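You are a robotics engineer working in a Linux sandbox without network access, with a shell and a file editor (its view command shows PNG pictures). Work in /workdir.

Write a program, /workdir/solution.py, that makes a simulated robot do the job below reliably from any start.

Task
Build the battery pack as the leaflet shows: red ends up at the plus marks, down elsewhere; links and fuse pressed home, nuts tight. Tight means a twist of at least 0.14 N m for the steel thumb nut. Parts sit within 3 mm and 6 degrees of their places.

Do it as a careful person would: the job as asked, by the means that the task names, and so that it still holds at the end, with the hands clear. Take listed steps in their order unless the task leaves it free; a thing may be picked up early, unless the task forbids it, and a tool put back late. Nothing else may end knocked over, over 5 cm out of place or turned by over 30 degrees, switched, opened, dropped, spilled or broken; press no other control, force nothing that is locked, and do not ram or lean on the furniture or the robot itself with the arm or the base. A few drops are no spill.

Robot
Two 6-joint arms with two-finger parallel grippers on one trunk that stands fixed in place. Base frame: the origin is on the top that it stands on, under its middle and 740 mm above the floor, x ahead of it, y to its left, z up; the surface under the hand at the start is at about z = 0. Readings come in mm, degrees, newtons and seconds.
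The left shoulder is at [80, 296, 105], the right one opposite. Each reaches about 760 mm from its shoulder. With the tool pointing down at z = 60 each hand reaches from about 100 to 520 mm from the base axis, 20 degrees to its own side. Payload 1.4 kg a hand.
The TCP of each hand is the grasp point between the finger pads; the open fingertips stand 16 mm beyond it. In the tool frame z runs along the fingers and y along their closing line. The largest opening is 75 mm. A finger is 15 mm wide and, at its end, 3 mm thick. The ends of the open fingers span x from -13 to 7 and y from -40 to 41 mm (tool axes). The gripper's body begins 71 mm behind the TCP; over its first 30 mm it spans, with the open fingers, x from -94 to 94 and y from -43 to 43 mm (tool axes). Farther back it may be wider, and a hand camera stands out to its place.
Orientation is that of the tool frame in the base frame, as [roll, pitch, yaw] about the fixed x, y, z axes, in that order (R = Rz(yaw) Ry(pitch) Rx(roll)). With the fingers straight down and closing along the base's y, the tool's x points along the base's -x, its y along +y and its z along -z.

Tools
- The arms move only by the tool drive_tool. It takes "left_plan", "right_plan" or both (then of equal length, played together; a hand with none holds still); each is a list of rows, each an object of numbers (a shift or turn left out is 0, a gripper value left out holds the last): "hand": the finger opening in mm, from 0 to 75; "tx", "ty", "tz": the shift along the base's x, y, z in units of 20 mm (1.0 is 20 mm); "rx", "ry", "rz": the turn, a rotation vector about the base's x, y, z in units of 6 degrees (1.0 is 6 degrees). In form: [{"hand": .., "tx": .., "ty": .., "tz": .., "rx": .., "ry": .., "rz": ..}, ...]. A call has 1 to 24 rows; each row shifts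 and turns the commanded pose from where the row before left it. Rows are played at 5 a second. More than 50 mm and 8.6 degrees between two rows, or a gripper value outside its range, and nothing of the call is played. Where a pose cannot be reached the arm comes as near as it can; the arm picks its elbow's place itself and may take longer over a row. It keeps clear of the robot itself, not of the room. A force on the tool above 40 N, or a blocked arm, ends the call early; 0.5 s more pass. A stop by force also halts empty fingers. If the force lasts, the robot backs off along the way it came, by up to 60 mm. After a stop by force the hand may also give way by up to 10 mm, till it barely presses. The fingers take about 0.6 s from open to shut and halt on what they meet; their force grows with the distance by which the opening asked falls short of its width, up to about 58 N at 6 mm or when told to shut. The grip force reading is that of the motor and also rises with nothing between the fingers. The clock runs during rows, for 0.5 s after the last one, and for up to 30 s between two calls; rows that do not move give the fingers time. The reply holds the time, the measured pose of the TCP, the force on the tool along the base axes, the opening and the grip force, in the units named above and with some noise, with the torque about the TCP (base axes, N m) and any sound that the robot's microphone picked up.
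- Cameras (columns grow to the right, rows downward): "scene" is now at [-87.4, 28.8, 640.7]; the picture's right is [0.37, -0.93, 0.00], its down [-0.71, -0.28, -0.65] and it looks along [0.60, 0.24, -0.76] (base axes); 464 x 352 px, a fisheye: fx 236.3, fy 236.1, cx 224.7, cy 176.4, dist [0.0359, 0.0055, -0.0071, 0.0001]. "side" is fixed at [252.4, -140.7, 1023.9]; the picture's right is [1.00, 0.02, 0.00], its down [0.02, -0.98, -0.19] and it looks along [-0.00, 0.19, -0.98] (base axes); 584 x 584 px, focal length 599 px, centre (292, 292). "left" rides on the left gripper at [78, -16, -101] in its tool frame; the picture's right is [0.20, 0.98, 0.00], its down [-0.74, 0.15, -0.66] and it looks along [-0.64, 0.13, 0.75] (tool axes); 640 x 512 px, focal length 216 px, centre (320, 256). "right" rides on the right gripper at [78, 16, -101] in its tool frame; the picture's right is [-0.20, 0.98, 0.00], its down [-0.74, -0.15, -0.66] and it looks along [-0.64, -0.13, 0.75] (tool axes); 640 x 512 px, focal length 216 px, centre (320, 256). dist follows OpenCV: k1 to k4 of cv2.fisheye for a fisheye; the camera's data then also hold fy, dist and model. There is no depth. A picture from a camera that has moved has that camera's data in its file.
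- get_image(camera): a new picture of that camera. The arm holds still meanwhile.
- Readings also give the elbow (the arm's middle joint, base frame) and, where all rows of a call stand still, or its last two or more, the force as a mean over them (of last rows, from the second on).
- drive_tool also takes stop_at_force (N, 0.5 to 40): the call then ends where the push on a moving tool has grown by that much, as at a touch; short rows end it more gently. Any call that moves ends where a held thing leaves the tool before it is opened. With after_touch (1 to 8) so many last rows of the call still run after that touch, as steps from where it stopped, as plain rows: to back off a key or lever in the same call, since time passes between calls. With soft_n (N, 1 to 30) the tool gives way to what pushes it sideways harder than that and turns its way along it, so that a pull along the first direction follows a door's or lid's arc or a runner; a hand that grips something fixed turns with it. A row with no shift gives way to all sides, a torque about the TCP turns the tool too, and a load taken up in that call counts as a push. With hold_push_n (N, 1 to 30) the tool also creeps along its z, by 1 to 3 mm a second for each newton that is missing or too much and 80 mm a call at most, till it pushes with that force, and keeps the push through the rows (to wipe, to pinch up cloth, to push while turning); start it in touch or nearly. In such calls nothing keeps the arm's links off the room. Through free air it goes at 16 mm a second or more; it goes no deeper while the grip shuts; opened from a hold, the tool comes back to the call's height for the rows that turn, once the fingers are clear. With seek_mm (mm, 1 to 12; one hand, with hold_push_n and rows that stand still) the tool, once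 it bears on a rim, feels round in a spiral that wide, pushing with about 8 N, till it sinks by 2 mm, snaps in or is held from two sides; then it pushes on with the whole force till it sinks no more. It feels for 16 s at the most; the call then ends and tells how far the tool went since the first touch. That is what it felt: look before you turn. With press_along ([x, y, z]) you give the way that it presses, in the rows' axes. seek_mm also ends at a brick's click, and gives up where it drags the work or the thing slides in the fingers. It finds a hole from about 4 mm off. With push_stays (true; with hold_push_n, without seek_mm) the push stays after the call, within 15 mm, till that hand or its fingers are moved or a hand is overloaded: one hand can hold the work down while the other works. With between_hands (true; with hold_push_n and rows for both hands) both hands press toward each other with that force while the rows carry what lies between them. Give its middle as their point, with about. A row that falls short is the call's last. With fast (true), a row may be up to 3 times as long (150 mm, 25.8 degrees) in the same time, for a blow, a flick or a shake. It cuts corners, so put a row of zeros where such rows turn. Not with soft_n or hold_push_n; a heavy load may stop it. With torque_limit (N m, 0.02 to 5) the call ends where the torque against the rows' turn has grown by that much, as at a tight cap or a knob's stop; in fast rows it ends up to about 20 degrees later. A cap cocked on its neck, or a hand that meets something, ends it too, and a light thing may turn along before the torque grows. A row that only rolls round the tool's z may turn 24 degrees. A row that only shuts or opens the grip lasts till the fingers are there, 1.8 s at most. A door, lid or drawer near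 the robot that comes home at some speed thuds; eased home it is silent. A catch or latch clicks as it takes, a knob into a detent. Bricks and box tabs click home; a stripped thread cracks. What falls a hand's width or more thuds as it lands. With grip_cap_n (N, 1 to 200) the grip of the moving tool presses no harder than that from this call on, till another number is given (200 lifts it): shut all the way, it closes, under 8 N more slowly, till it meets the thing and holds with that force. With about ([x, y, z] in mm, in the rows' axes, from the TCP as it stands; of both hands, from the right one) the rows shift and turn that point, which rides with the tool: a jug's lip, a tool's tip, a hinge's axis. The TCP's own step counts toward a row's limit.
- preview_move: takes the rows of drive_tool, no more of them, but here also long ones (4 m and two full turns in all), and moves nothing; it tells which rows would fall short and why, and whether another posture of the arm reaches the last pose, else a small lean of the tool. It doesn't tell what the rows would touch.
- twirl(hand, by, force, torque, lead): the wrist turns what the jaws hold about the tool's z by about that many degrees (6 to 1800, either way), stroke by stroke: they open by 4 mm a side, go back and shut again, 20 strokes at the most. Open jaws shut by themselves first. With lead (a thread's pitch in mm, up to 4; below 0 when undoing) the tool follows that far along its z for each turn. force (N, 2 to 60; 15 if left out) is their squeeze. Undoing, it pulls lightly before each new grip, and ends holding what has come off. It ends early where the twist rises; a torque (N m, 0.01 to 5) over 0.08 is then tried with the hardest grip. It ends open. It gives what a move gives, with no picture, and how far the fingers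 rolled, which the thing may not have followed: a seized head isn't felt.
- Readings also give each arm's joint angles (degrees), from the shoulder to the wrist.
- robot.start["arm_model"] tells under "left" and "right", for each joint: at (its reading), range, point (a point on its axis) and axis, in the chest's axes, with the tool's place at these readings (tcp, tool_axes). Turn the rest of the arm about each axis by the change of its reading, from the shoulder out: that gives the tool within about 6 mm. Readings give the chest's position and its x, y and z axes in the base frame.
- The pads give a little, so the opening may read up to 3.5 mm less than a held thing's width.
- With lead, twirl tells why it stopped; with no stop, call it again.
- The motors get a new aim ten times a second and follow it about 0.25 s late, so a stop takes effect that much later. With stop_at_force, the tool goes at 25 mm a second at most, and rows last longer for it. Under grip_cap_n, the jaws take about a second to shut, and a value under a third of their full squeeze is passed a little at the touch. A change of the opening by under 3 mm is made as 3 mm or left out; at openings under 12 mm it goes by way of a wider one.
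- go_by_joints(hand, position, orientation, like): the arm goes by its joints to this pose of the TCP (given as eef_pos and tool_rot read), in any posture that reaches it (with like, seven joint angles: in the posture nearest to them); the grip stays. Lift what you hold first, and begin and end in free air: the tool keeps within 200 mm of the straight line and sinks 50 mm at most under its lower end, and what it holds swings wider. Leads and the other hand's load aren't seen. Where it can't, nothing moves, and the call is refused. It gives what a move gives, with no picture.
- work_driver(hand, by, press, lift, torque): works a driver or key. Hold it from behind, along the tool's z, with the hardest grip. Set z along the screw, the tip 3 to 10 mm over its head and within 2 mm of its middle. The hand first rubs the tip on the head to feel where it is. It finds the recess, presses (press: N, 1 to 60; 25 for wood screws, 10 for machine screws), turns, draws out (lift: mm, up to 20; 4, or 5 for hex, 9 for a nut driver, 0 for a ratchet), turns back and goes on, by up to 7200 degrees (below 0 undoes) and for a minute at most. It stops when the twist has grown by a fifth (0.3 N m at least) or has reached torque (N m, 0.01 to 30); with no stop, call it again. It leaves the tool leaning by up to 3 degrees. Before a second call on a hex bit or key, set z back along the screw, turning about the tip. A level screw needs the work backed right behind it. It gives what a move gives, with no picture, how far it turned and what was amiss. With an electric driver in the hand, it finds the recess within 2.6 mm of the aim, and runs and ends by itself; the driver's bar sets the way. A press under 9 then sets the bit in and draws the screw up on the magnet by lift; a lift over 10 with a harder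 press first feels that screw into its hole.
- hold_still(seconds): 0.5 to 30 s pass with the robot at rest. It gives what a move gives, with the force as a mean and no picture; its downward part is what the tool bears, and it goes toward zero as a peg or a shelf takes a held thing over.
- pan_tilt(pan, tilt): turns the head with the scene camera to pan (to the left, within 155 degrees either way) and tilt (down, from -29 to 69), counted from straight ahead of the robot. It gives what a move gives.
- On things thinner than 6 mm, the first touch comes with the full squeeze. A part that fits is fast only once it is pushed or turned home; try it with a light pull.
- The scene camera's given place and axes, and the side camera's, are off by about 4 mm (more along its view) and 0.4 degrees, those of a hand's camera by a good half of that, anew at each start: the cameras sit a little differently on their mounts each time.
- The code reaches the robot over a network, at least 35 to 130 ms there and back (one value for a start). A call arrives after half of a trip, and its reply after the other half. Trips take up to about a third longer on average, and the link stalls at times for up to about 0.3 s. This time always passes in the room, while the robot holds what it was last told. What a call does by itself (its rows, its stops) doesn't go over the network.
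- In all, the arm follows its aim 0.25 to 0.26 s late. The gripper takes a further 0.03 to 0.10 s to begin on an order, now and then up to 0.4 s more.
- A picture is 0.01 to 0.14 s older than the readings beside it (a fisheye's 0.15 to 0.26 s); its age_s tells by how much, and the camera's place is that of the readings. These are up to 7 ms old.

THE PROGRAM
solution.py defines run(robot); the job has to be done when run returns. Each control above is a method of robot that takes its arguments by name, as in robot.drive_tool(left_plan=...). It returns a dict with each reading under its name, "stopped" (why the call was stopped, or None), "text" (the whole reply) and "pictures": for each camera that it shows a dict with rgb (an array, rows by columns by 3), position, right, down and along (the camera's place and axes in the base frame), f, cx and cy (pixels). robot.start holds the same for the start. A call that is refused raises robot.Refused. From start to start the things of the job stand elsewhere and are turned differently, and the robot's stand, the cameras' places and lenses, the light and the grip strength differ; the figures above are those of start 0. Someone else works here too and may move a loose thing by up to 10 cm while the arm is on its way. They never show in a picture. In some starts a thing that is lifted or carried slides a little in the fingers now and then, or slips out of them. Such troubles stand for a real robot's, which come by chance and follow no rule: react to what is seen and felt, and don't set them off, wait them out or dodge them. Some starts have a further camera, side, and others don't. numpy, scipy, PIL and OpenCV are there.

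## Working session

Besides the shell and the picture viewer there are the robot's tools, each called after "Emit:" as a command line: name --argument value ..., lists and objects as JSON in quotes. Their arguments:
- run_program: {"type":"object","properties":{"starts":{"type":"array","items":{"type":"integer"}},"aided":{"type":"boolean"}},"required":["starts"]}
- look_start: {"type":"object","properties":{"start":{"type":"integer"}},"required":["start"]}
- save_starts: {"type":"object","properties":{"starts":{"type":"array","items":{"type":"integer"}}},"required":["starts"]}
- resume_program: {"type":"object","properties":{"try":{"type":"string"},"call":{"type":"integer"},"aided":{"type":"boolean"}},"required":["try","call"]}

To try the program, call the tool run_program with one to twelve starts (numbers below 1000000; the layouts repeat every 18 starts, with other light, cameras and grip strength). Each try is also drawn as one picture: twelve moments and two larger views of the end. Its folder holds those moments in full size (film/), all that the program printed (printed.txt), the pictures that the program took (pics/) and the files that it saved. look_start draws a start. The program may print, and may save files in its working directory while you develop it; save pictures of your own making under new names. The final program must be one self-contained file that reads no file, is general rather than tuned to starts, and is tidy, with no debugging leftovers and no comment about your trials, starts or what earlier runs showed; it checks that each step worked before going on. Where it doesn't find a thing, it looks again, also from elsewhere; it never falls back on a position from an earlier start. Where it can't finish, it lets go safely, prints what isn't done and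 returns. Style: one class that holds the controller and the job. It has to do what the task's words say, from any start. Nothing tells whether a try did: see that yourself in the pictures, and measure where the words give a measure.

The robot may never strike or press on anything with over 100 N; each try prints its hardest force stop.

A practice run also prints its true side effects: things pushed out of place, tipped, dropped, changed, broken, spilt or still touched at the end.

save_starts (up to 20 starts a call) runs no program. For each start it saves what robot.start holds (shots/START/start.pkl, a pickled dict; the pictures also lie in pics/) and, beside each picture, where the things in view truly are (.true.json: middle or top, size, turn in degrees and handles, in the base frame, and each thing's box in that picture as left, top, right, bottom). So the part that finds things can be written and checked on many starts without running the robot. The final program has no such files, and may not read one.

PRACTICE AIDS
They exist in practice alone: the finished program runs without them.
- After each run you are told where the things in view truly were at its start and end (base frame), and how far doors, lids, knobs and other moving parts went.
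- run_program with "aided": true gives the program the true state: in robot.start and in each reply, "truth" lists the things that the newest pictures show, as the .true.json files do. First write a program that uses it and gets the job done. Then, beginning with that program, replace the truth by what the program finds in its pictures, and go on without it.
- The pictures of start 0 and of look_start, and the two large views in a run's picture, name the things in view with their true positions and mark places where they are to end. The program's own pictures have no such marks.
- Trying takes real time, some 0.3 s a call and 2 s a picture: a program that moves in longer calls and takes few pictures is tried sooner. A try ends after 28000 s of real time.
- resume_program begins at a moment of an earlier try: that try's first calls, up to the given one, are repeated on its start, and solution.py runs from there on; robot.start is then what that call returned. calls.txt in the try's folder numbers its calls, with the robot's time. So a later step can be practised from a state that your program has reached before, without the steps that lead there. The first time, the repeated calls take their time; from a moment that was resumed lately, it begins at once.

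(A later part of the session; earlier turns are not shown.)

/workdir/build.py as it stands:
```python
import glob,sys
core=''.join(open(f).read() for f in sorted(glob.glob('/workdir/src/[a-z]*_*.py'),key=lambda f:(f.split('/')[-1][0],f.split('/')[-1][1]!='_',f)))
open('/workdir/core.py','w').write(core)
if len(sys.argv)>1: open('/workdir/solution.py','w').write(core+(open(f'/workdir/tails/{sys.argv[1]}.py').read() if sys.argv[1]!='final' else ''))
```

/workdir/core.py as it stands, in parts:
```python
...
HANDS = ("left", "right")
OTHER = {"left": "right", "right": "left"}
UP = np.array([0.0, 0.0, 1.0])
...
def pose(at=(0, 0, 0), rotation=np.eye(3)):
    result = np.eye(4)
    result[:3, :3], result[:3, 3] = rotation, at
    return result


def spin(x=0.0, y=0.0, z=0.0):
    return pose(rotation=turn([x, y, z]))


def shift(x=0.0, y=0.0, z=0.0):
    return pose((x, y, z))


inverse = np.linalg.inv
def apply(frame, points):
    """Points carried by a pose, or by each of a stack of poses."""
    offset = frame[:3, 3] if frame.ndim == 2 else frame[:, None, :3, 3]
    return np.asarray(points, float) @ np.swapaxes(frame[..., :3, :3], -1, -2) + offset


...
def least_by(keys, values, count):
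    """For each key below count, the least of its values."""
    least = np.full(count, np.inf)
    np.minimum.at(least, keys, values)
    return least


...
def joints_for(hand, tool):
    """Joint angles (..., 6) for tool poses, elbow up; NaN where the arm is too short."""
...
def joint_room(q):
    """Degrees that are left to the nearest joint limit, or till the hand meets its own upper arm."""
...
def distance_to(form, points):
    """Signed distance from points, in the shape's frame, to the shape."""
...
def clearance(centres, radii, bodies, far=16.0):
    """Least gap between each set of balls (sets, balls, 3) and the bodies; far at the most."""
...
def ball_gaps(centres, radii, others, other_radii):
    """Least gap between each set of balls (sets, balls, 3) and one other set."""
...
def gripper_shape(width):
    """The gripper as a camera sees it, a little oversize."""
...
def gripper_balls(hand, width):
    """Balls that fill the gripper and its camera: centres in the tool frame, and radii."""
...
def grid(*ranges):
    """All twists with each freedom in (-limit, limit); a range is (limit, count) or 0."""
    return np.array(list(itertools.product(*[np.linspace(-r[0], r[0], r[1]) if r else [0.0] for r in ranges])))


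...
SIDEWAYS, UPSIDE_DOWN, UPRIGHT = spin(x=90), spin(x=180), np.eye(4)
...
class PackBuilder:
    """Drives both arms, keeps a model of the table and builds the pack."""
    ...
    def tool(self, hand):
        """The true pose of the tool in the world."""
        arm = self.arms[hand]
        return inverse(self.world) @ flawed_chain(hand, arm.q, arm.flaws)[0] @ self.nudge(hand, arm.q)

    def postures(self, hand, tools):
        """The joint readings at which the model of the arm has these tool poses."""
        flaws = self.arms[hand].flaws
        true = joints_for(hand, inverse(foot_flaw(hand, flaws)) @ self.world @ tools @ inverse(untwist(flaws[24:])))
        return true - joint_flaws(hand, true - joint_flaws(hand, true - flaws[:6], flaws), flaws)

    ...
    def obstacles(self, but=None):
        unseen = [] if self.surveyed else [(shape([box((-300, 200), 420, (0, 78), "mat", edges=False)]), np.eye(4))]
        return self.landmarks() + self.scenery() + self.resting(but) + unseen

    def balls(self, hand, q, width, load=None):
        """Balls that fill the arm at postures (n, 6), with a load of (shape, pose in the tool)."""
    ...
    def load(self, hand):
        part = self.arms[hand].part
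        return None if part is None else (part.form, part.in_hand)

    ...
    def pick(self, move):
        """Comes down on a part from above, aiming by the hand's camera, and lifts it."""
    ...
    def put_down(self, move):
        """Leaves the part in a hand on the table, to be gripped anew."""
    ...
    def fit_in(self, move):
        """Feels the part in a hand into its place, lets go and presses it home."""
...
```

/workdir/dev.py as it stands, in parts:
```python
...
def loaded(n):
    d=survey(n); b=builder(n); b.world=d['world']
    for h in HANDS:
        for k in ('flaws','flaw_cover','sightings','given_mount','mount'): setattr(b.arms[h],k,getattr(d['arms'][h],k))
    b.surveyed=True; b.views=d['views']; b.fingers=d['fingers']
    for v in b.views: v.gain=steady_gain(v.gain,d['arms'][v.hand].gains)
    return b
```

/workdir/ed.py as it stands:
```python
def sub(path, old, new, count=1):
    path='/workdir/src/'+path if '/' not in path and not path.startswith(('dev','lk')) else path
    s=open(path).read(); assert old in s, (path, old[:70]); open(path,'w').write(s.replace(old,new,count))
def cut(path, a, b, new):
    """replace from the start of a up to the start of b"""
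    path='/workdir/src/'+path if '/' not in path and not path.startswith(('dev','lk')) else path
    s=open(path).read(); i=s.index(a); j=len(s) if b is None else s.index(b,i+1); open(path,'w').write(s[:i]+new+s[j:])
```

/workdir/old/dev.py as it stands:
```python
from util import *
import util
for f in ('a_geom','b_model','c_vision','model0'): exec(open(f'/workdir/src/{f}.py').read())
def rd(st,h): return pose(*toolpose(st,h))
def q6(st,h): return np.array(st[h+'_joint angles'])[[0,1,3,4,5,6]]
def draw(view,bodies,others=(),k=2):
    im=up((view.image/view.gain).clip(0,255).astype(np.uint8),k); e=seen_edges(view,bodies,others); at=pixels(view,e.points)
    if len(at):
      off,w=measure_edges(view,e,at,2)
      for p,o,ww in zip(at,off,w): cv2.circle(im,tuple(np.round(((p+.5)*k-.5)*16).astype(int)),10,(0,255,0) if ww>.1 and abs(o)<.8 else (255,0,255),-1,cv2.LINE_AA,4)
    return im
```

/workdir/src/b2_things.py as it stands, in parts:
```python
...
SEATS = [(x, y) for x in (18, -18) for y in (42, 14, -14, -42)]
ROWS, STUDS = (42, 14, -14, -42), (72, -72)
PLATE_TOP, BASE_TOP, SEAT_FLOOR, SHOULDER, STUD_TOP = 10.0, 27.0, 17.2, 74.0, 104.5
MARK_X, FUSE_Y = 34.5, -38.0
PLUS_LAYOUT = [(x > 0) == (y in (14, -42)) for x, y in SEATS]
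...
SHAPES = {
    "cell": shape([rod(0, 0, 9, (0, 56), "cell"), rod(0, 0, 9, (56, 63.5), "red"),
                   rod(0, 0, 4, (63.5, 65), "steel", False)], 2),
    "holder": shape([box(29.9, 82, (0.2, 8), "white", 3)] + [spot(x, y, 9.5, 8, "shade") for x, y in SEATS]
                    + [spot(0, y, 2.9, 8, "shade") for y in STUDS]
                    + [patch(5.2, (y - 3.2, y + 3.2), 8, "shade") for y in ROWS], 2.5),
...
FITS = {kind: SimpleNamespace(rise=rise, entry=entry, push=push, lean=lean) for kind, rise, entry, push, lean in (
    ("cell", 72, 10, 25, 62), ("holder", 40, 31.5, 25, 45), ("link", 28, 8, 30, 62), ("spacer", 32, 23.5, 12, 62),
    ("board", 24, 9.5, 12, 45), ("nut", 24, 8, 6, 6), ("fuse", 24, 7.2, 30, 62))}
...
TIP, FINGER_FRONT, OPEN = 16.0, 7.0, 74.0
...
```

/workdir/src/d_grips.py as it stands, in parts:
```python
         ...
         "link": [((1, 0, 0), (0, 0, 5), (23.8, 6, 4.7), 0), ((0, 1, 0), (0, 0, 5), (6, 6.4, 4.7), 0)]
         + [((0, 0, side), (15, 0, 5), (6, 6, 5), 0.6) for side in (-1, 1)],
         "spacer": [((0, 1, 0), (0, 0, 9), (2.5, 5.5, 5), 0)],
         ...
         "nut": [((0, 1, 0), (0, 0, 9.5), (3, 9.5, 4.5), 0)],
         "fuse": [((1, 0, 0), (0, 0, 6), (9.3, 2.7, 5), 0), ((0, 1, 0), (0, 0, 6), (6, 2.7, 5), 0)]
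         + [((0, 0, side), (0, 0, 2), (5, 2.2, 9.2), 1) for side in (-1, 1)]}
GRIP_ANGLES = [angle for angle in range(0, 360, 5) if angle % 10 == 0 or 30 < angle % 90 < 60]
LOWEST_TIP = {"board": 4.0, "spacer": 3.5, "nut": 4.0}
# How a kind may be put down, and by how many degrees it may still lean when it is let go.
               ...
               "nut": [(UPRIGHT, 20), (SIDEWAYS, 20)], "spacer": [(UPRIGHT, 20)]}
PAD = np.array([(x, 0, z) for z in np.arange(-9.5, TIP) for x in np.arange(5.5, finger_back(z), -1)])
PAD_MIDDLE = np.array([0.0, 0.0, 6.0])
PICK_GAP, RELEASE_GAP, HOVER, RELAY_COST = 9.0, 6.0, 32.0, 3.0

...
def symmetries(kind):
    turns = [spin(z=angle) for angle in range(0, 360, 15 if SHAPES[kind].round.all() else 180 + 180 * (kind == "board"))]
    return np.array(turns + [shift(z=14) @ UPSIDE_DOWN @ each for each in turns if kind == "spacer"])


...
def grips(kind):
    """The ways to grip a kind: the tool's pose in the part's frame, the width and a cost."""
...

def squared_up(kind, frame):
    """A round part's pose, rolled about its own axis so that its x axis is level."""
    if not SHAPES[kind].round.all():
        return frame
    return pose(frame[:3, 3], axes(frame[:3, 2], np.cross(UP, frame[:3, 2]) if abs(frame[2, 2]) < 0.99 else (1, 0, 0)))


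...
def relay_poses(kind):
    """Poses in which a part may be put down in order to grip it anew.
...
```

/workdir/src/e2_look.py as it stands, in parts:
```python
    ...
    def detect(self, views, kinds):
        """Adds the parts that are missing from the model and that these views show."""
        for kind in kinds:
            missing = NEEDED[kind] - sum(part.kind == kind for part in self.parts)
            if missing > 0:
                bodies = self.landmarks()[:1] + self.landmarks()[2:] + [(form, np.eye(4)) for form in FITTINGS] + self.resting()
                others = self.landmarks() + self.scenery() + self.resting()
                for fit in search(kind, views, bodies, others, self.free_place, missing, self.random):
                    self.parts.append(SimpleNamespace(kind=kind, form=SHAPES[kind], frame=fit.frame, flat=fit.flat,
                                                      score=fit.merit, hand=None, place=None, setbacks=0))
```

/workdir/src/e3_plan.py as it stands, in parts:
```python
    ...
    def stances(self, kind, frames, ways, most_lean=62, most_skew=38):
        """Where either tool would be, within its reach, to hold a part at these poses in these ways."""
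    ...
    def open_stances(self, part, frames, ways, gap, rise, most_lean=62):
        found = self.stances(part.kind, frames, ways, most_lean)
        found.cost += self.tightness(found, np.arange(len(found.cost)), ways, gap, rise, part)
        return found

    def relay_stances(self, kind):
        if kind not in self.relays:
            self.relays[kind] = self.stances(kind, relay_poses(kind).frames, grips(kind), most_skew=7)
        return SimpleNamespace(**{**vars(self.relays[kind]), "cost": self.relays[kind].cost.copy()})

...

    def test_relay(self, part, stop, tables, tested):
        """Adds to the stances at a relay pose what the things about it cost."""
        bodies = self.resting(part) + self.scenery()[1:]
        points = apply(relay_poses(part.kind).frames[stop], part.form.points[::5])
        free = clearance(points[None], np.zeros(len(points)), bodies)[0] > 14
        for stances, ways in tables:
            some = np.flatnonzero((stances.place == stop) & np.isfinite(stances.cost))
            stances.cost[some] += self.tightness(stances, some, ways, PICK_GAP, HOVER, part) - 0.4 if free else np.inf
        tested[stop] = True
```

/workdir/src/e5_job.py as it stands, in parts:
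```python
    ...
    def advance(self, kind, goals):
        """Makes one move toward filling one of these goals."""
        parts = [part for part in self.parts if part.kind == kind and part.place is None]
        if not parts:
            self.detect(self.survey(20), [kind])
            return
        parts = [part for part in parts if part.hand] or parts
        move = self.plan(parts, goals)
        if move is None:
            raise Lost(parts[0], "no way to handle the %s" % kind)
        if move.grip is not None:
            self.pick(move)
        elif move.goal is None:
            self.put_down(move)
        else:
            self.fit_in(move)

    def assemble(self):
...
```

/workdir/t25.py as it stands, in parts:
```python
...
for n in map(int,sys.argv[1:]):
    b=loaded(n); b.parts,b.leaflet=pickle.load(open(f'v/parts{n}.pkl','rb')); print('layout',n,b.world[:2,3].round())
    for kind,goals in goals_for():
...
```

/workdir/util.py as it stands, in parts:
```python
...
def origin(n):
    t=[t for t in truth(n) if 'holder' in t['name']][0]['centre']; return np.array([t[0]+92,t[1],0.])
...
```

View /workdir/start0/pics/000_side.png

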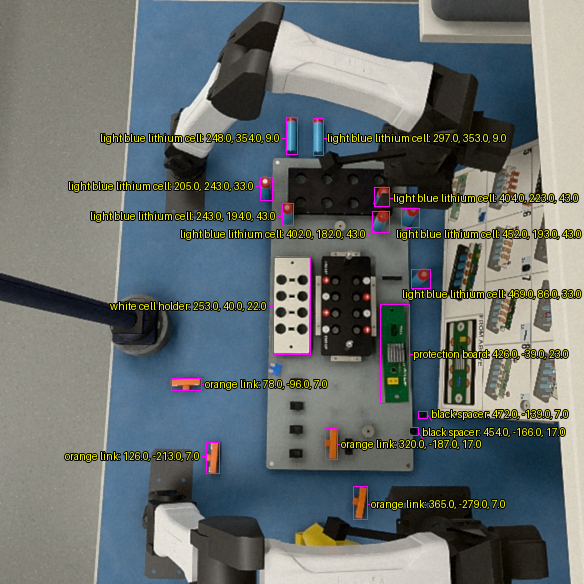

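```bash
cd /workdir && cat > /tmp/e.py <<'EOF'
from ed import *
sub('d_grips.py','''         + [((0, 0, side), (15, 0, 5), (6, 6, 5), 0.6) for side in (-1, 1)],''','''         + [((0, 0, side), (17, 0, 5), (6, 6, 5), 0.6) for side in (-1, 1)],''')
sub('d_grips.py','''((0, 1, 0), (0, 0, 6), (6, 2.7, 5), 0)]
''','''((0, 1, 0), (0, 0, 6), (6, 2.7, 5), 0),
                  ((1, 0, 0), (0, 0, 2), (9.3, 2.7, 3), 0.3)]
''')
sub('d_grips.py','''LOWEST_TIP = {"board": 4.0, "spacer": 3.5, "nut": 4.0}''','''LOWEST_TIP = {"board": 4.0, "spacer": 3.5, "nut": 4.0, "link": 2.5, "fuse": 3.5}''')
sub('d_grips.py','''PICK_GAP, RELEASE_GAP, HOVER, RELAY_COST = 9.0, 6.0, 32.0, 3.0''','''PICK_GAP, RELEASE_GAP, HOVER, RELAY_COST, PASSING_COST = 9.0, 6.0, 32.0, 3.5, 2.0''')
sub('d_grips.py','''def squared_up(''','''def approach_gaps(tools, width, other_width):
    """Clearance of a gripper that comes to these poses along its fingers from a shut one at the origin."""
    gaps, other = np.full(len(tools), 6.0), [(gripper_shape(round(other_width)), np.eye(4))]
    for opening, back in ((PICK_GAP, 0), (0, 0), (PICK_GAP, 12), (PICK_GAP, 30)):
        centres, radii = gripper_balls("left", round(width + opening))
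        live = gaps > 0
        gaps[live] = np.minimum(gaps[live], clearance(apply(tools[live], centres - back * UP), radii + 4 * (radii > 12), other, 6.0))
    return gaps


def passing_costs(giving, takings, taking_width):
    """What it costs to pass a part from one grip to tools at these poses in its frame; infinite where they collide."""
    tools, gaps = inverse(giving.tool) @ takings, np.zeros(len(takings))
    facing = tools[:, 2, 2] < 0.5
    gaps[facing] = approach_gaps(tools[facing], taking_width, giving.width)
    gaps[gaps > 0] = np.minimum(gaps[gaps > 0], approach_gaps(inverse(tools[gaps > 0]), giving.width, taking_width))
    return np.where(gaps > 0.5, PASSING_COST + 3 / (np.abs(gaps) + 0.5), np.inf)


@functools.lru_cache(maxsize=None)
def costs_to_pass(kind, number):
    """What it costs at least, from each grip of a kind, to pass the part to the grip of this number."""
    taking, turns = grips(kind)[number], symmetries(kind)
    takings = turns[::len(turns) // 8 or 1] @ taking.tool
    return np.array([passing_costs(giving, takings, taking.width).min() for giving in grips(kind)])


def squared_up(''')
EOF
python /tmp/e.py 2>&1 || PYTHONPATH=. python /tmp/e.py; python build.py; cat > t27.py <<'EOF'
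from dev import *
import sys
for kind in sys.argv[1:]:
    W=grips(kind); print(kind,len(W))
    def name(w):
        T=w.tool; c=np.abs(T[:3,1]).argmax(); z=T[:3,2]
        return '%s%d@%s'%('xyz'[c],w.middle[2] if c<2 else w.middle[0],np.round(z,2).tolist())
    for k,t in enumerate(W):
        lean=np.degrees(np.arcsin(-t.tool[2,0]))
        if t.tool[2,2]<-0.9 and round(lean) in (-10,0,10,20):
            t0=time.time(); c=costs_to_pass(kind,k); s=''
            # givers that approach roughly along y (part lying on its side) or along -z/+z
            for j,g in enumerate(W):
                T=g.tool
                for nm,down in (('S',np.array([0,1.,0])),('S',np.array([0,-1.,0])),('U',UP)):
                    if T[:3,2]@down>0.8 and np.isfinite(c[j]): s+=' %s%s%d:%d(%.1f)'%(nm,'xyz'[np.abs(T[:3,1]).argmax()],g.middle[2],round(np.degrees(np.arcsin(T[:3,0]@down))),c[j])
            print(name(t),'lean %d cost %.1f'%(round(lean),t.cost),'n',np.isfinite(c).sum(),'%.1fs'%(time.time()-t0),s[:230])
EOF
python t27.py fuse link cell
```

```text
fuse 150
x6@[0.0, 0.0, -1.0] lean 0 cost 0.6 n 2 0.1s 
x6@[0.0, 0.17, -0.98] lean -10 cost 0.7 n 1 0.1s 
x6@[0.0, -0.34, -0.94] lean 20 cost 0.7 n 2 0.1s 
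x6@[0.0, -0.17, -0.98] lean 10 cost 0.7 n 1 0.1s 
y6@[0.0, 0.0, -1.0] lean 0 cost 0.6 n 0 0.1s 
y6@[-0.17, 0.0, -0.98] lean -10 cost 0.8 n 0 0.1s 
y6@[0.34, 0.0, -0.94] lean 20 cost 1.0 n 1 0.1s 
y6@[0.17, 0.0, -0.98] lean 10 cost 0.8 n 0 0.1s 
x2@[0.0, 0.0, -1.0] lean 0 cost 1.7 n 2 0.1s 
link 136
x5@[0.0, 0.0, -1.0] lean 0 cost 0.7 n 12 0.1s  Uy5:35(2.5) Uy5:30(2.5) Uy5:20(2.5) Uy5:10(2.5) Uy5:0(2.5) Uy5:-10(2.5) Uy5:-20(2.7)
x5@[0.0, 0.17, -0.98] lean -10 cost 0.7 n 13 0.1s  Uy5:35(2.5) Uy5:30(2.5) Uy5:20(2.5) Uy5:10(2.5) Uy5:0(2.5) Uy5:-10(2.5) Uy5:-20(2.6) Uy5:-30(3.7)
x5@[0.0, -0.34, -0.94] lean 20 cost 1.0 n 14 0.1s  Uy5:35(2.5) Uy5:30(2.5) Uy5:20(2.5) Uy5:10(2.5) Uy5:0(2.5) Uy5:-10(2.5) Uy5:-20(2.5) Uy5:-30(3.0)
x5@[0.0, -0.17, -0.98] lean 10 cost 0.8 n 14 0.1s  Uy5:35(2.5) Uy5:30(2.5) Uy5:20(2.5) Uy5:10(2.5) Uy5:0(2.5) Uy5:-10(2.5) Uy5:-20(2.6) Uy5:-30(3.4) Uy5:-35(4.9)
y5@[0.0, 0.0, -1.0] lean 0 cost 0.7 n 41 0.1s  Sx5:20(2.7) Sx5:10(2.6) Sx5:0(2.5) Sx5:-10(2.5) Sx5:-20(2.5) Sx5:-30(2.5) Sx5:-35(2.5) Ux5:20(2.5) Ux5:10(2.5) Ux5:0(2.5) Ux5:-10(2.5) Ux5:-20(2.5) Ux5:-30(2.5) Ux5:-35(2.5) Sx5:20(4.1) Sz5:10(5.0) Sz5:0(3.3) Sz5:-10(3.1) Sz5:-20
y5@[-0.17, 0.0, -0.98] lean -10 cost 0.7 n 36 0.1s  Sx5:20(4.1) Sx5:10(2.9) Sx5:0(2.8) Sx5:-10(2.8) Sx5:-20(2.8) Sx5:-30(2.5) Sx5:-35(2.5) Ux5:20(2.5) Ux5:10(2.5) Ux5:0(2.5) Ux5:-10(2.5) Ux5:-20(2.5) Ux5:-30(2.5) Ux5:-35(2.5) Sz5:0(3.3) Sz5:-10(3.2) Sz5:-20(3.2) Sz5:-30(3.6) Sz5:-
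y5@[0.34, 0.0, -0.94] lean 20 cost 1.0 n 26 0.1s  Sx5:20(2.5) Sx5:10(2.5) Sx5:0(2.5) Sx5:-10(2.5) Sx5:-20(2.5) Sx5:-30(2.5) Sx5:-35(2.5) Ux5:20(2.5) Ux5:10(2.5) Ux5:0(2.5) Ux5:-10(2.5) Ux5:-20(2.5) Ux5:-30(2.5) Ux5:-35(2.5) Sx5:20(2.5) Sx5:10(2.5) Sz5:-10(4.9) Sz5:-20(4.5) Sz5:-
y5@[0.17, 0.0, -0.98] lean 10 cost 0.8 n 38 0.1s  Sx5:20(2.5) Sx5:10(2.5) Sx5:0(2.5) Sx5:-10(2.5) Sx5:-20(2.5) Sx5:-30(2.5) Sx5:-35(2.5) Ux5:20(2.5) Ux5:10(2.5) Ux5:0(2.5) Ux5:-10(2.5) Ux5:-20(2.5) Ux5:-30(2.5) Ux5:-35(2.5) Sx5:20(2.6) Sx5:10(2.9) Sz5:0(4.1) Sz5:-10(3.5) Sz5:-20
cell 142
y10@[0.0, 0.0, -1.0] lean 0 cost 0.5 n 0 0.1s 
y10@[-0.17, 0.0, -0.98] lean -10 cost 0.5 n 0 0.1s 
y10@[0.34, 0.0, -0.94] lean 20 cost 0.5 n 0 0.1s 
y10@[0.17, 0.0, -0.98] lean 10 cost 0.5 n 0 0.1s 
y32@[0.0, 0.0, -1.0] lean 0 cost 0.7 n 24 0.1s  Uy10:35(3.1) Uy10:30(3.4) Uy10:20(2.6) Uy10:10(2.6) Uy10:0(2.7) Uy10:-10(2.7) Uy10:-20(2.6) Uy10:-30(2.8) Uy10:-35(2.8)
y32@[-0.17, 0.0, -0.98] lean -10 cost 0.7 n 24 0.1s  Uy10:35(3.1) Uy10:30(3.2) Uy10:20(2.5) Uy10:10(2.6) Uy10:0(2.7) Uy10:-10(2.6) Uy10:-20(2.6) Uy10:-30(2.8) Uy10:-35(2.8)
y32@[0.34, 0.0, -0.94] lean 20 cost 0.7 n 24 0.1s  Uy10:35(2.8) Uy10:30(2.8) Uy10:20(2.5) Uy10:10(2.5) Uy10:0(2.6) Uy10:-10(2.5) Uy10:-20(2.5) Uy10:-30(2.6) Uy10:-35(2.7)
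y32@[0.17, 0.0, -0.98] lean 10 cost 0.7 n 24 0.1s  Uy10:35(3.1) Uy10:30(3.2) Uy10:20(2.5) Uy10:10(2.5) Uy10:0(2.6) Uy10:-10(2.6) Uy10:-20(2.5) Uy10:-30(2.6) Uy10:-35(2.6)
y53@[0.0, 0.0, -1.0] lean 0 cost 0.5 n 51 0.1s  Uy10:35(2.5) Uy10:30(2.5) Uy10:20(2.5) Uy10:10(2.5) Uy10:0(2.5) Uy10:-10(2.5) Uy10:-20(2.5) Uy10:-30(2.5) Uy10:-35(2.5) Uy32:35(3.3) Uy32:30(3.7) Uy32:20(2.6) Uy32:10(2.7) Uy32:0(2.7) Uy32:-10(2.8) Uy32:-20(2.7) Uy32:-30(2.9) Uy3
y53@[-0.17, 0.0, -0.98] lean -10 cost 0.5 n 53 0.1s  Uy10:35(2.5) Uy10:30(2.5) Uy10:20(2.5) Uy10:10(2.5) Uy10:0(2.5) Uy10:-10(2.5) Uy10:-20(2.5) Uy10:-30(2.5) Uy10:-35(2.5) Uy32:35(3.5) Uy32:30(3.6) Uy32:20(2.6) Uy32:10(2.7) Uy32:0(2.8) Uy32:-10(2.7) Uy32:-20(2.7) Uy32:-30(3.0) Uy3
y53@[0.34, 0.0, -0.94] lean 20 cost 0.5 n 52 0.2s  Uy10:35(2.5) Uy10:30(2.5) Uy10:20(2.5) Uy10:10(2.5) Uy10:0(2.5) Uy10:-10(2.5) Uy10:-20(2.5) Uy10:-30(2.5) Uy10:-35(2.5) Uy32:35(3.0) Uy32:30(3.1) Uy32:20(2.5) Uy32:10(2.6) Uy32:0(2.6) Uy32:-10(2.6) Uy32:-20(2.6) Uy32:-30(2.7) Uy3
y53@[0.17, 0.0, -0.98] lean 10 cost 0.5 n 51 0.1s  Uy10:35(2.5) Uy10:30(2.5) Uy10:20(2.5) Uy10:10(2.5) Uy10:0(2.5) Uy10:-10(2.5) Uy10:-20(2.5) Uy10:-30(2.5) Uy10:-35(2.5) Uy32:35(3.6) Uy32:30(3.8) Uy32:20(2.6) Uy32:10(2.6) Uy32:0(2.7) Uy32:-10(2.7) Uy32:-20(2.6) Uy32:-30(2.7) Uy3
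```

```bash
cd /workdir && cat > /tmp/e.py <<'EOF'
from ed import *
sub('d_grips.py','''((0, 1, 0), (0, 0, 6), (6, 2.7, 5), 0),
                  ((1, 0, 0), (0, 0, 2), (9.3, 2.7, 3), 0.3)]''','''((0, 1, 0), (0, 0, 7.5), (6, 2.7, 3.6), 0),
                  ((1, 0, 0), (0, 0, -1), (9.3, 2.7, 5), 0.5)]''')
sub('d_grips.py','"fuse": 3.5}','"fuse": 4.0}')
EOF
PYTHONPATH=. python /tmp/e.py; python build.py; python t27.py fuse; python - <<'EOF'
from dev import *
W=grips('fuse')
for w in W:
    T=w.tool
    if abs(T[2,2])>.99 or abs(T[1,2])>.99: print('xyz'[np.abs(T[:3,1]).argmax()],w.middle,'z',T[:3,2],'x',T[:3,0],'tip',apply(T,(0,0,16)),'%.2f'%w.cost)
EOF
```

```text
fuse 146
x6@[0.0, 0.0, -1.0] lean 0 cost 0.6 n 2 0.1s 
x6@[0.0, 0.17, -0.98] lean -10 cost 0.8 n 2 0.1s 
x6@[0.0, -0.34, -0.94] lean 20 cost 0.8 n 3 0.1s  Sx-1:20(4.5)
x6@[0.0, -0.17, -0.98] lean 10 cost 0.8 n 2 0.1s 
y7@[0.0, 0.0, -1.0] lean 0 cost 0.5 n 6 0.1s  Sx-1:20(3.4) Sx-1:10(3.5) Sx-1:0(3.5) Sx-1:-10(4.3) Sx-1:35(3.2)
y7@[-0.17, 0.0, -0.98] lean -10 cost 0.6 n 3 0.1s  Sx-1:20(3.9) Sx-1:10(4.3) Sx-1:35(3.3)
y7@[0.34, 0.0, -0.94] lean 20 cost 0.8 n 6 0.1s  Sx-1:20(3.0) Sx-1:10(3.1) Sx-1:0(3.3) Sx-1:-10(4.2) Sx-1:35(2.8)
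y7@[0.17, 0.0, -0.98] lean 10 cost 0.6 n 3 0.1s  Sx-1:20(3.8) Sx-1:10(4.1) Sx-1:35(3.0)
x [0. 0. 6.] z [ 0.  0. -1.] x [-0.  1.  0.] tip [0.  0.  3.9] 0.64
x [0. 0. 6.] z [ 0.  1. -0.] x [-0.  0.  1.] tip [0.  1.5 6. ] 0.69
x [0. 0. 6.] z [0. 0. 1.] x [ 0. -1.  0.] tip [0.  0.  9.9] 0.50
x [0. 0. 6.] z [ 0. -1.  0.] x [ 0. -0. -1.] tip [ 0.  -1.5  6. ] 0.69
y [0.  0.  7.5] z [ 0.  0. -1.] x [-1.  0.  0.] tip [0.  0.  3.9] 0.53
y [0.  0.  7.5] z [-0.  0.  1.] x [ 1. -0.  0.] tip [-0.   0.   9.9] 0.63
x [ 0.  0. -1.] z [ 0.  1. -0.] x [-0.  0.  1.] tip [ 0.   1.5 -1. ] 1.19
x [ 0.  0. -1.] z [0. 0. 1.] x [ 0. -1.  0.] tip [0. 0. 9.] 0.95
x [ 0.  0. -1.] z [ 0. -1.  0.] x [ 0. -0. -1.] tip [ 0.  -1.5 -1. ] 1.19
z [0. 0. 2.] z [0. 1. 0.] x [ 1. -0.  0.] tip [0.  1.5 2. ] 1.56
z [0. 0. 2.] z [ 0. -1.  0.] x [-1. -0. -0.] tip [ 0.  -1.5  2. ] 1.56
z [0. 0. 2.] z [0. 1. 0.] x [-1.  0.  0.] tip [0.  1.5 2. ] 1.56
z [0. 0. 2.] z [-0. -1.  0.] x [ 1. -0.  0.] tip [-0.  -1.5  2. ] 1.56
```

```bash
cd /workdir && cat > /tmp/e.py <<'EOF'
from ed import *
cut('b2_things.py','''    ("cell", 72, 10''','NEEDED','''    ("cell", 72, 9.8, 18, 36), ("holder", 40, 30.5, 15, 36), ("link", 28, 7.5, 30, 26), ("spacer", 32, 22.5, 6, 46),
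    ("board", 24, 8.5, 8, 36), ("nut", 24, 7, 4, 6), ("fuse", 24, 7.2, 30, 26))}
''')
cut('e3_plan.py','    def relay_stances','    def test_relay','''    def fitting_stances(self, part, frames, ways):
        """Open stances at goals. A hard push bends the wrist least at a small lean; a nut needs room to be turned."""
        fitting = FITS[part.kind]
        found = self.open_stances(part, frames, ways, RELEASE_GAP, fitting.rise, fitting.lean)
        found.cost += (fitting.push / 30 * (found.tool[:, 2, 0] + 0.15) / 0.35) ** 2
        for side, hand in enumerate(HANDS * (part.kind == "nut")):
            own = found.hand == side
            room = joint_room(self.postures(hand, found.tool[own, None] @ [spin(z=roll) for roll in range(-90, 91, 30)]))
            found.cost[own] += (4 / (np.maximum(room, 0) + 2)).sum(1)
        return found

    def relay_stances(self, kind):
        if kind not in self.relays:
            self.relays[kind] = self.stances(kind, relay_poses(kind).frames, grips(kind), most_skew=7)
        return SimpleNamespace(**{**vars(self.relays[kind]), "cost": self.relays[kind].cost.copy()})

    def meeting(self, part, takers):
        """The move that best passes the part in a hand to the other, which takes one of these (cost, grip); or None."""
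        giver, taker, count = part.hand, OTHER[part.hand], 6000
        giving, options = SimpleNamespace(tool=inverse(part.in_hand), width=part.grip.width), []
        for cost, way in takers:
            takings = symmetries(part.kind) @ way.tool
            options += zip(cost + passing_costs(giving, takings, way.width), itertools.repeat(way), takings)
        options = sorted((option for option in options if np.isfinite(option[0])), key=lambda option: option[0])[:60]
        if not options:
            return None
        tools, bodies = np.tile(np.eye(4), (count, 1, 1)), self.obstacles()
        tools[:, :3, :3] = Rotation.from_quat(self.random.normal(size=(count, 4))).as_matrix()
        tools[:, :3, 3] = self.random.uniform((-170, -230, 110), (70, 230, 240), (count, 3))
        tools = tools[joint_room(self.postures(giver, tools)) > 8][:700]
        others = tools[:, None] @ part.in_hand @ [taking for _, _, taking in options]
        place, option = np.nonzero(joint_room(joints_for(taker, self.world @ others)) > 10)
        pairs, at = {giver: tools[place], taker: others[place, option]}, tools[place, :3, 3]
        cost = at[:, 2] / 150 + 30 / (distance_to(self.base, at * (1, 1, 0)) + 30) + np.array([each[0] for each in options])[option]
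        for hand, poses in pairs.items():
            local = apply(inverse(poses @ self.arms[hand].mount), grid((110, 4), (250, 7), 0))
            shown = (np.abs(local[..., :2]) < local[..., 2:] * (1.3, 1.0)).all(2).mean(1)
            cost += 2 * (1 - shown) ** 2 + 15 / np.maximum(joint_room(self.postures(hand, poses)), 1)
        for k in np.argsort(cost)[:150]:
            sets = [self.balls(hand, self.postures(hand, poses[k] @ [np.eye(4), shift(z=-HOVER)]), OPEN) for hand, poses in pairs.items()]
            apart_gaps = [ball_gaps(own[:, sizes > 12], sizes[sizes > 12], theirs[0, their_sizes > 12], their_sizes[their_sizes > 12])
                          for (own, sizes), (theirs, their_sizes) in (sets, sets[::-1])]
            if np.min(apart_gaps) > 10 and min(clearance(*balls, bodies).min() for balls in sets) > 15:
                total, way, taking = options[option[k]]
                return SimpleNamespace(act=self.hand_over, part=part, hand=giver, tool=pairs[giver][k], grip=way,
                                       taking=taking, cost=total)
        return None

    def plan(self, parts, goals):
        """The next move on the cheapest way of one of these parts to one of the goals, or None.

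        Where no one grip leads to a goal, a part is passed to the other hand at last, and before
        that put down and gripped anew, twice at most.
        """
        held, kind = parts[0] if parts[0].hand else None, parts[0].kind
        ways, frames = grips(kind), np.array([goal.frame for goal in goals])
        ends = self.fitting_stances(parts[0], frames, ways)
        direct = least_by(ends.hold, ends.cost, 2 * len(ways)).reshape(2, -1)
        last, takers = direct.copy(), {hand: [] for hand in HANDS}
        for side, hand in enumerate(HANDS * (kind in PASSED)):
            for number in np.argsort(direct[side])[:min(8, np.isfinite(direct[side]).sum())]:
                takers[hand].append((direct[side, number], ways[number]))
                last[1 - side] = np.minimum(last[1 - side], direct[side, number] + costs_to_pass(kind, number))
        if held is None:
            return self.plan_relays(parts, ways, last.ravel())
        own, moves = [SimpleNamespace(tool=inverse(held.in_hand), width=held.grip.width, cost=0.0)], []
        ends = self.fitting_stances(held, frames, own)
        for k in np.flatnonzero((ends.hand == HANDS.index(held.hand)) & np.isfinite(ends.cost)):
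            moves.append(SimpleNamespace(act=self.fit_in, part=held, hand=held.hand, tool=ends.tool[k],
                                         goal=goals[ends.place[k]], cost=ends.cost[k] - held.regrips))
        if min((move.cost for move in moves), default=np.inf) > direct.min() + PASSING_COST:
            moves += [self.meeting(held, takers[OTHER[held.hand]]), self.plan_relays(parts, own, last.ravel())]
        return min(filter(None, moves), key=lambda move: move.cost, default=None)

    def plan_relays(self, parts, own, last):
        """The cheapest pick of one of these parts or, for a part in a hand, the cheapest place to put it down.

        last is what it costs to bring the part to its goal from each hold without putting it down.
        """
        held, kind = parts[0] if parts[0].hand else None, parts[0].kind
        spots, relays = relay_poses(kind), self.relay_stances(kind)
        tables, tested = [(relays, grips(kind))], np.zeros(len(spots.falls), bool)
        if held:
            starts = [self.stances(kind, spots.frames, own, most_skew=7)]
            starts[0].cost[starts[0].hand != HANDS.index(held.hand)] = np.inf
            tables.append((starts[0], own))
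        else:
            starts = [self.open_stances(part, squared_up(kind, part.frame)[None], own, PICK_GAP, HOVER) for part in parts]
            for part, start in zip(parts, starts):
                start.cost += part.setbacks * (1.5 + self.random.random(len(start.cost)))
        tolls = RELAY_COST + (spots.falls != np.arange(len(tested)))
        for _ in range(200):
            # onward[n] is the cost from each hold to a goal by n relays; leaving[n] that from each relay pose.
            onward, leaving = [last], []
            for _ in range(2):
                leaving.append(least_by(relays.place, relays.cost + onward[-1][relays.hold], len(tested))[spots.falls] + tolls)
                onward.append(least_by(relays.hold, relays.cost + leaving[-1][relays.place], len(last)))
            totals = [start.cost + (np.array(leaving)[:, start.place] if held else np.array(onward)[:, start.hold]) for start in starts]
            best = int(np.argmin([total.min(initial=np.inf) for total in totals]))
            if not np.isfinite(totals[best].min(initial=np.inf)):
                return None
            left, k = np.unravel_index(totals[best].argmin(), totals[best].shape)
            start, stops = starts[best], []
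            hold = start.hold[k]
            for n in reversed(range(left + bool(held))):
                stop = start.place[k] if held and not stops else relays.place[
                    np.argmin(np.where(relays.hold == hold, relays.cost + leaving[n][relays.place], np.inf))]
                stops += [stop, spots.falls[stop]]
                hold = relays.hold[np.argmin(np.where(relays.place == stops[-1], relays.cost + onward[n][relays.hold], np.inf))]
            if tested[stops].all():
                return SimpleNamespace(act=self.put_down if held else self.pick, part=parts[best], hand=HANDS[start.hand[k]],
                                       tool=start.tool[k], grip=own[start.way[k]], cost=totals[best].min(),
                                       rest=spots.frames[stops[1]] if held else None)
            self.test_relay(parts[best], next(stop for stop in stops if not tested[stop]), tables, tested)
        return None

''')
sub('d_grips.py','PAD = np.array','PASSED = ("cell", "link", "fuse")\nPAD = np.array')
sub('e2_look.py','place=None, setbacks=0)','place=None, setbacks=0, regrips=0)')
sub('e5_job.py','''        if move.grip is not None:
            self.pick(move)
        elif move.goal is None:
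            self.put_down(move)
        else:
            self.fit_in(move)
''','''        move.act(move)
''')
EOF
PYTHONPATH=. python /tmp/e.py; python build.py; cat > t17.py <<'EOF'
from dev import *
import sys
def goals_for():
    G=lambda f: SimpleNamespace(frame=f)
    return [('cell',[G(shift(x,y,SEAT_FLOOR)) for (x,y),p in zip(SEATS,PLUS_LAYOUT) if p]),('cell',[G(shift(x,y,SEAT_FLOOR+65)@UPSIDE_DOWN) for (x,y),p in zip(SEATS,PLUS_LAYOUT) if not p]),
     ('holder',[G(shift(z=74))]),('link',[G(shift(0,y,82)) for y in ROWS]),('spacer',[G(shift(0,y,82)) for y in STUDS]),('board',[G(shift(z=96))]),('nut',[G(shift(0,y,97.6)) for y in STUDS]),('fuse',[G(shift(0,FUSE_Y,105.6)@spin(z=90))])]
tilt=lambda T: int(round(np.degrees(np.arccos(np.clip(-T[2,2],-1,1)))*np.sign(-T[2,0]+1e-3)))
PackBuilder.hand_over=lambda *a:0
V=os.environ.get('V'); ONLY=os.environ.get('K')
for n in [int(a) for a in sys.argv[1:]]:
    b=loaded(n); b.views=b.fingers=None; b.parts,b.leaflet=pickle.load(open(f'v/parts{n}.pkl','rb')); s=str(n); t=time.time(); tmax=0
    for p in b.parts: p.regrips=0; p.form=SHAPES[p.kind]
    for kind,goals in goals_for():
        s+=' |'+kind[:2]
        while goals:
            loose=[p for p in b.parts if p.kind==kind and p.place is None]; s+=' '; g=None; p=loose[0]
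            for k in range(8*(not ONLY or kind in ONLY)):
                t1=time.time(); m=b.plan([x for x in loose if x.hand] or loose,goals); tmax=max(tmax,time.time()-t1)
                if m is None: s+='NONE'; break
                p=m.part; H=m.hand[0].upper()
                if m.act==b.pick: p.hand=m.hand; p.grip=m.grip; p.in_hand=inverse(m.grip.tool); s+='%s%d'%(H,tilt(m.tool))
                elif m.act==b.put_down: p.hand=None; p.frame=m.rest; s+='v%d'%tilt(m.tool); p.regrips+=1
                elif m.act==b.fit_in: g=m.goal; s+='>%d'%tilt(m.tool); break
                else:
                    T=m.tool@p.in_hand@m.taking; p.regrips+=1
                    if V: print(kind,m.tool[:3,3],tilt(m.tool),tilt(T),b.postures(m.hand,m.tool).round(),b.postures(OTHER[m.hand],T).round(),'%.1f'%m.cost)
                    p.hand=OTHER[m.hand]; p.grip=m.grip; p.in_hand=inverse(m.grip.tool); s+='x'
            p.hand=None; g=g or goals[0]; p.frame=g.frame; p.place=g; goals.pop([id(x) for x in goals].index(id(g)))
    print(s,'%.0fs max %.1f'%(time.time()-t,tmax))
EOF
V=1 python t17.py 0 & python t17.py 1 2; wait
```

```text
cell [-93.9  30.4 136.2] -49 47 [ 19.   4. 118.  67.  40.  90.] [ 54. -14. 121.  26.  88.  72.] 3.5
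cell [ 38.1 229.1 151.7] 82 -62 [ 47.  52.  69. -23.  46.  85.] [-33.  18. 107.  79.  30.  64.] 4.9
cell [ -45.2 -122.5  239.7] -87 -86 [ 14. -31. 153. -28.  44.  96.] [ 35. -12. 141. -36.  57.  96.] 3.5
cell [-138.4  -64.1  177.4] -51 59 [ 39.   3. 111.  53.  37.  97.] [ 76. -37. 125.  40. 119.  39.] 4.0
link [-160.8  -33.8  112.3] 56 60 [ 69. -26. 143.   6.  87. -16.] [ 44. -30. 151.   2.  58.  48.] 3.9
link [-119.3  -48.4  117.5] 55 56 [ 45. -16. 132.  19.  50. -31.] [ 41. -22. 145.   4.  62.  64.] 3.9
link [-101.4   33.7  113.7] -30 -41 [ 26.  -2. 119.  58.  58.  76.] [ 76.  -2. 121.  21. 103. -77.] 4.1
link [-116.1   65.9  124.5] 59 49 [ 79.   7. 111.  13. 127.  23.] [ 18.  -1. 113.  67.  39. -31.] 4.2
fuse [ -96.  -159.6  119.2] -38 82 [ 18. -33. 142.  39.  64.  91.] [ 73.   2. 150. -54. 119.  59.] 4.8
0 |ce L10>10 L20>20 L20>20 L20>20 |ce L0x>20 R20x>35 R35x>20 L0x>20 |ho L10>10 |li R20x>10 R20x>10 L21x>10 R10x>20 |sp R20>20 R45>45 |bo R14v10L20>20 |nu L0>0 R0>0 |fu R0x>20 21s max 4.2
1 |ce L10>10 L20>20 L20>20 R20>20 |ce L10x>-10 L0x>20 L20x>10 L0x>20 |ho L10>10 |li R0x>10 R24x>10 R19x>10 NONE |sp R10>10 R20>20 |bo L20>20 |nu R0>0 R10v10L0>0 |fu R0v0R10x>20 25s max 4.2
2 |ce L20>20 R20>20 L20>20 R20>20 |ce L-10x>20 L-10x>20 L-10x>20 L0x>20 |ho R10>10 |li R10x>20 R-20x>20 L40x>20 R10v10L0x>10 |sp L20>20 L40>40 |bo R10>10 |nu R0>0 NONE |fu R22v-10L10x>20 22s max 2.4
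```

```bash
cd /workdir && grep -n "    def " src/e3_plan.py src/e4_handle.py; python t17.py 3 4 5 6 & python t17.py 7 8 14 17; wait
```

```text
src/e3_plan.py:4:    def stances(self, kind, frames, ways, most_lean=62, most_skew=38):
src/e3_plan.py:19:    def tightness(self, stances, some, ways, gap, rise, part):
src/e3_plan.py:42:    def open_stances(self, part, frames, ways, gap, rise, most_lean=62):
src/e3_plan.py:47:    def fitting_stances(self, part, frames, ways):
src/e3_plan.py:58:    def relay_stances(self, kind):
src/e3_plan.py:63:    def meeting(self, part, takers):
src/e3_plan.py:95:    def plan(self, parts, goals):
src/e3_plan.py:121:    def plan_relays(self, parts, own, last):
src/e3_plan.py:163:    def test_relay(self, part, stop, tables, tested):
src/e4_handle.py:4:    def surroundings(self, part, hand):
src/e4_handle.py:7:    def sight(self, part, view, slack=4.0):
src/e4_handle.py:19:    def follow_load(self, hand, view, way, slack, swing):
src/e4_handle.py:31:    def check_hold(self, hand):
src/e4_handle.py:39:    def look_with_load(self, hand):
src/e4_handle.py:43:    def close_views(self, point, count):
src/e4_handle.py:57:    def missing(self):
src/e4_handle.py:60:    def find_again(self, part):
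src/e4_handle.py:75:    def set_width(self, hand, width):
src/e4_handle.py:78:    def lift(self, hand, height):
src/e4_handle.py:83:    def pick(self, move):
src/e4_handle.py:107:    def let_go(self, hand, gap, rise):
src/e4_handle.py:114:    def tool_over(self, hand, frame, height):
src/e4_handle.py:118:    def load_miss(self, hand, frame):
src/e4_handle.py:124:    def line_up(self, hand, frame, height, across):
src/e4_handle.py:135:    def bring_over(self, hand, frame, height):
src/e4_handle.py:139:    def put_down(self, move):
src/e4_handle.py:151:    def push(self, hand, force, rows=5, **options):
src/e4_handle.py:154:    def enter(self, hand, frame, entry):
src/e4_handle.py:169:    def fit_in(self, move):
src/e4_handle.py:189:    def standing(self, part, view):
src/e4_handle.py:195:    def press_home(self, part):
src/e4_handle.py:217:    def tighten(self, hand):
3 |ce R20>20 R10>10 R20>20 R20>20 |ce L10x>35 L20x>20 L20x>20 L20x>20 |ho R10>10 |li R0v0L0x>10 L45v45L20x>10 NONE NONE |sp R16>20 R20>20 |bo NONE |nu R0>0 NONE |fu R0v0L10x>20 23s max 5.1
4 |ce R20>20 L20>20 L20>20 L20>20 |ce L0x>20 L0x>20 L0x>10 L-10x>20 |ho R10>10 |li R0x>20 R10x>20 L16x>10 R-9x>10 |sp R-10>-10 R40>40 |bo R20>20 |nu R0>0 NONE |fu R10x>20 16s max 2.4
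5 |ce L10>10 L10>10 L10>10 L20>20 |ce L-10x>35 R35v35R10x>20 R40x>10 L35x>20 |ho L10>10 |li R0x>20 R45x>20 R-10x>0 R-20x>10 |sp R20>20 L20>20 |bo L10>10 |nu L-10v-10L0>0 L20v20L0>0 |fu R40x>20 18s max 2.3
6 |ce R20>20 L20>20 L20>20 R20>20 |ce L0x>20 L0x>20 L-10x>35 R30x>35 |ho R10>10 |li R0x>20 L-20x>10 R-20v-20L0x>10 R20v20L20x>10 |sp R10>10 R20>20 |bo NONE |nu R0>0 NONE |fu L12x>20 15s max 2.1
7 |ce R10>10 R10>10 R10>10 R20>20 |ce L10x>20 L0x>35 L20x>20 L-10x>20 |ho R10>10 |li R0x>20 R-10x>-20 R2v0L0x>0 R10v10L0x>10 |sp R20>20 R20>20 |bo R10>10 |nu R0>0 R0>0 |fu NONE 29s max 5.1
8 |ce L10>10 L20>20 L20>20 L10>10 |ce L0x>35 L20x>35 L10x>35 L-10v-10R10x>20 |ho L10>10 |li R0x>10 R0x>10 R0v0R0x>10 NONE |sp L20>20 NONE |bo L20>20 |nu L0>0 NONE |fu R10x>20 17s max 2.2
14 |ce L10>10 L20>20 L10>10 L-10>-10 |ce L0x>20 R35x>20 L0x>35 L29x>35 |ho L10>10 |li R10x>10 R10x>10 R10x>20 R18x>10 |sp L10>10 L20>20 |bo L10>10 |nu L0>0 L0>0 |fu R10x>20 14s max 2.1
17 |ce L10>10 L20>20 L20>20 L20>20 |ce L10x>35 R40x>10 L-10x>20 L-10x>35 |ho L10>10 |li R0x>10 R0x>20 R20x>20 L45x>20 |sp L10>10 L20>20 |bo R-13v-10L20>20 |nu R10v10L0>0 NONE |fu R10x>20 15s max 2.2
```

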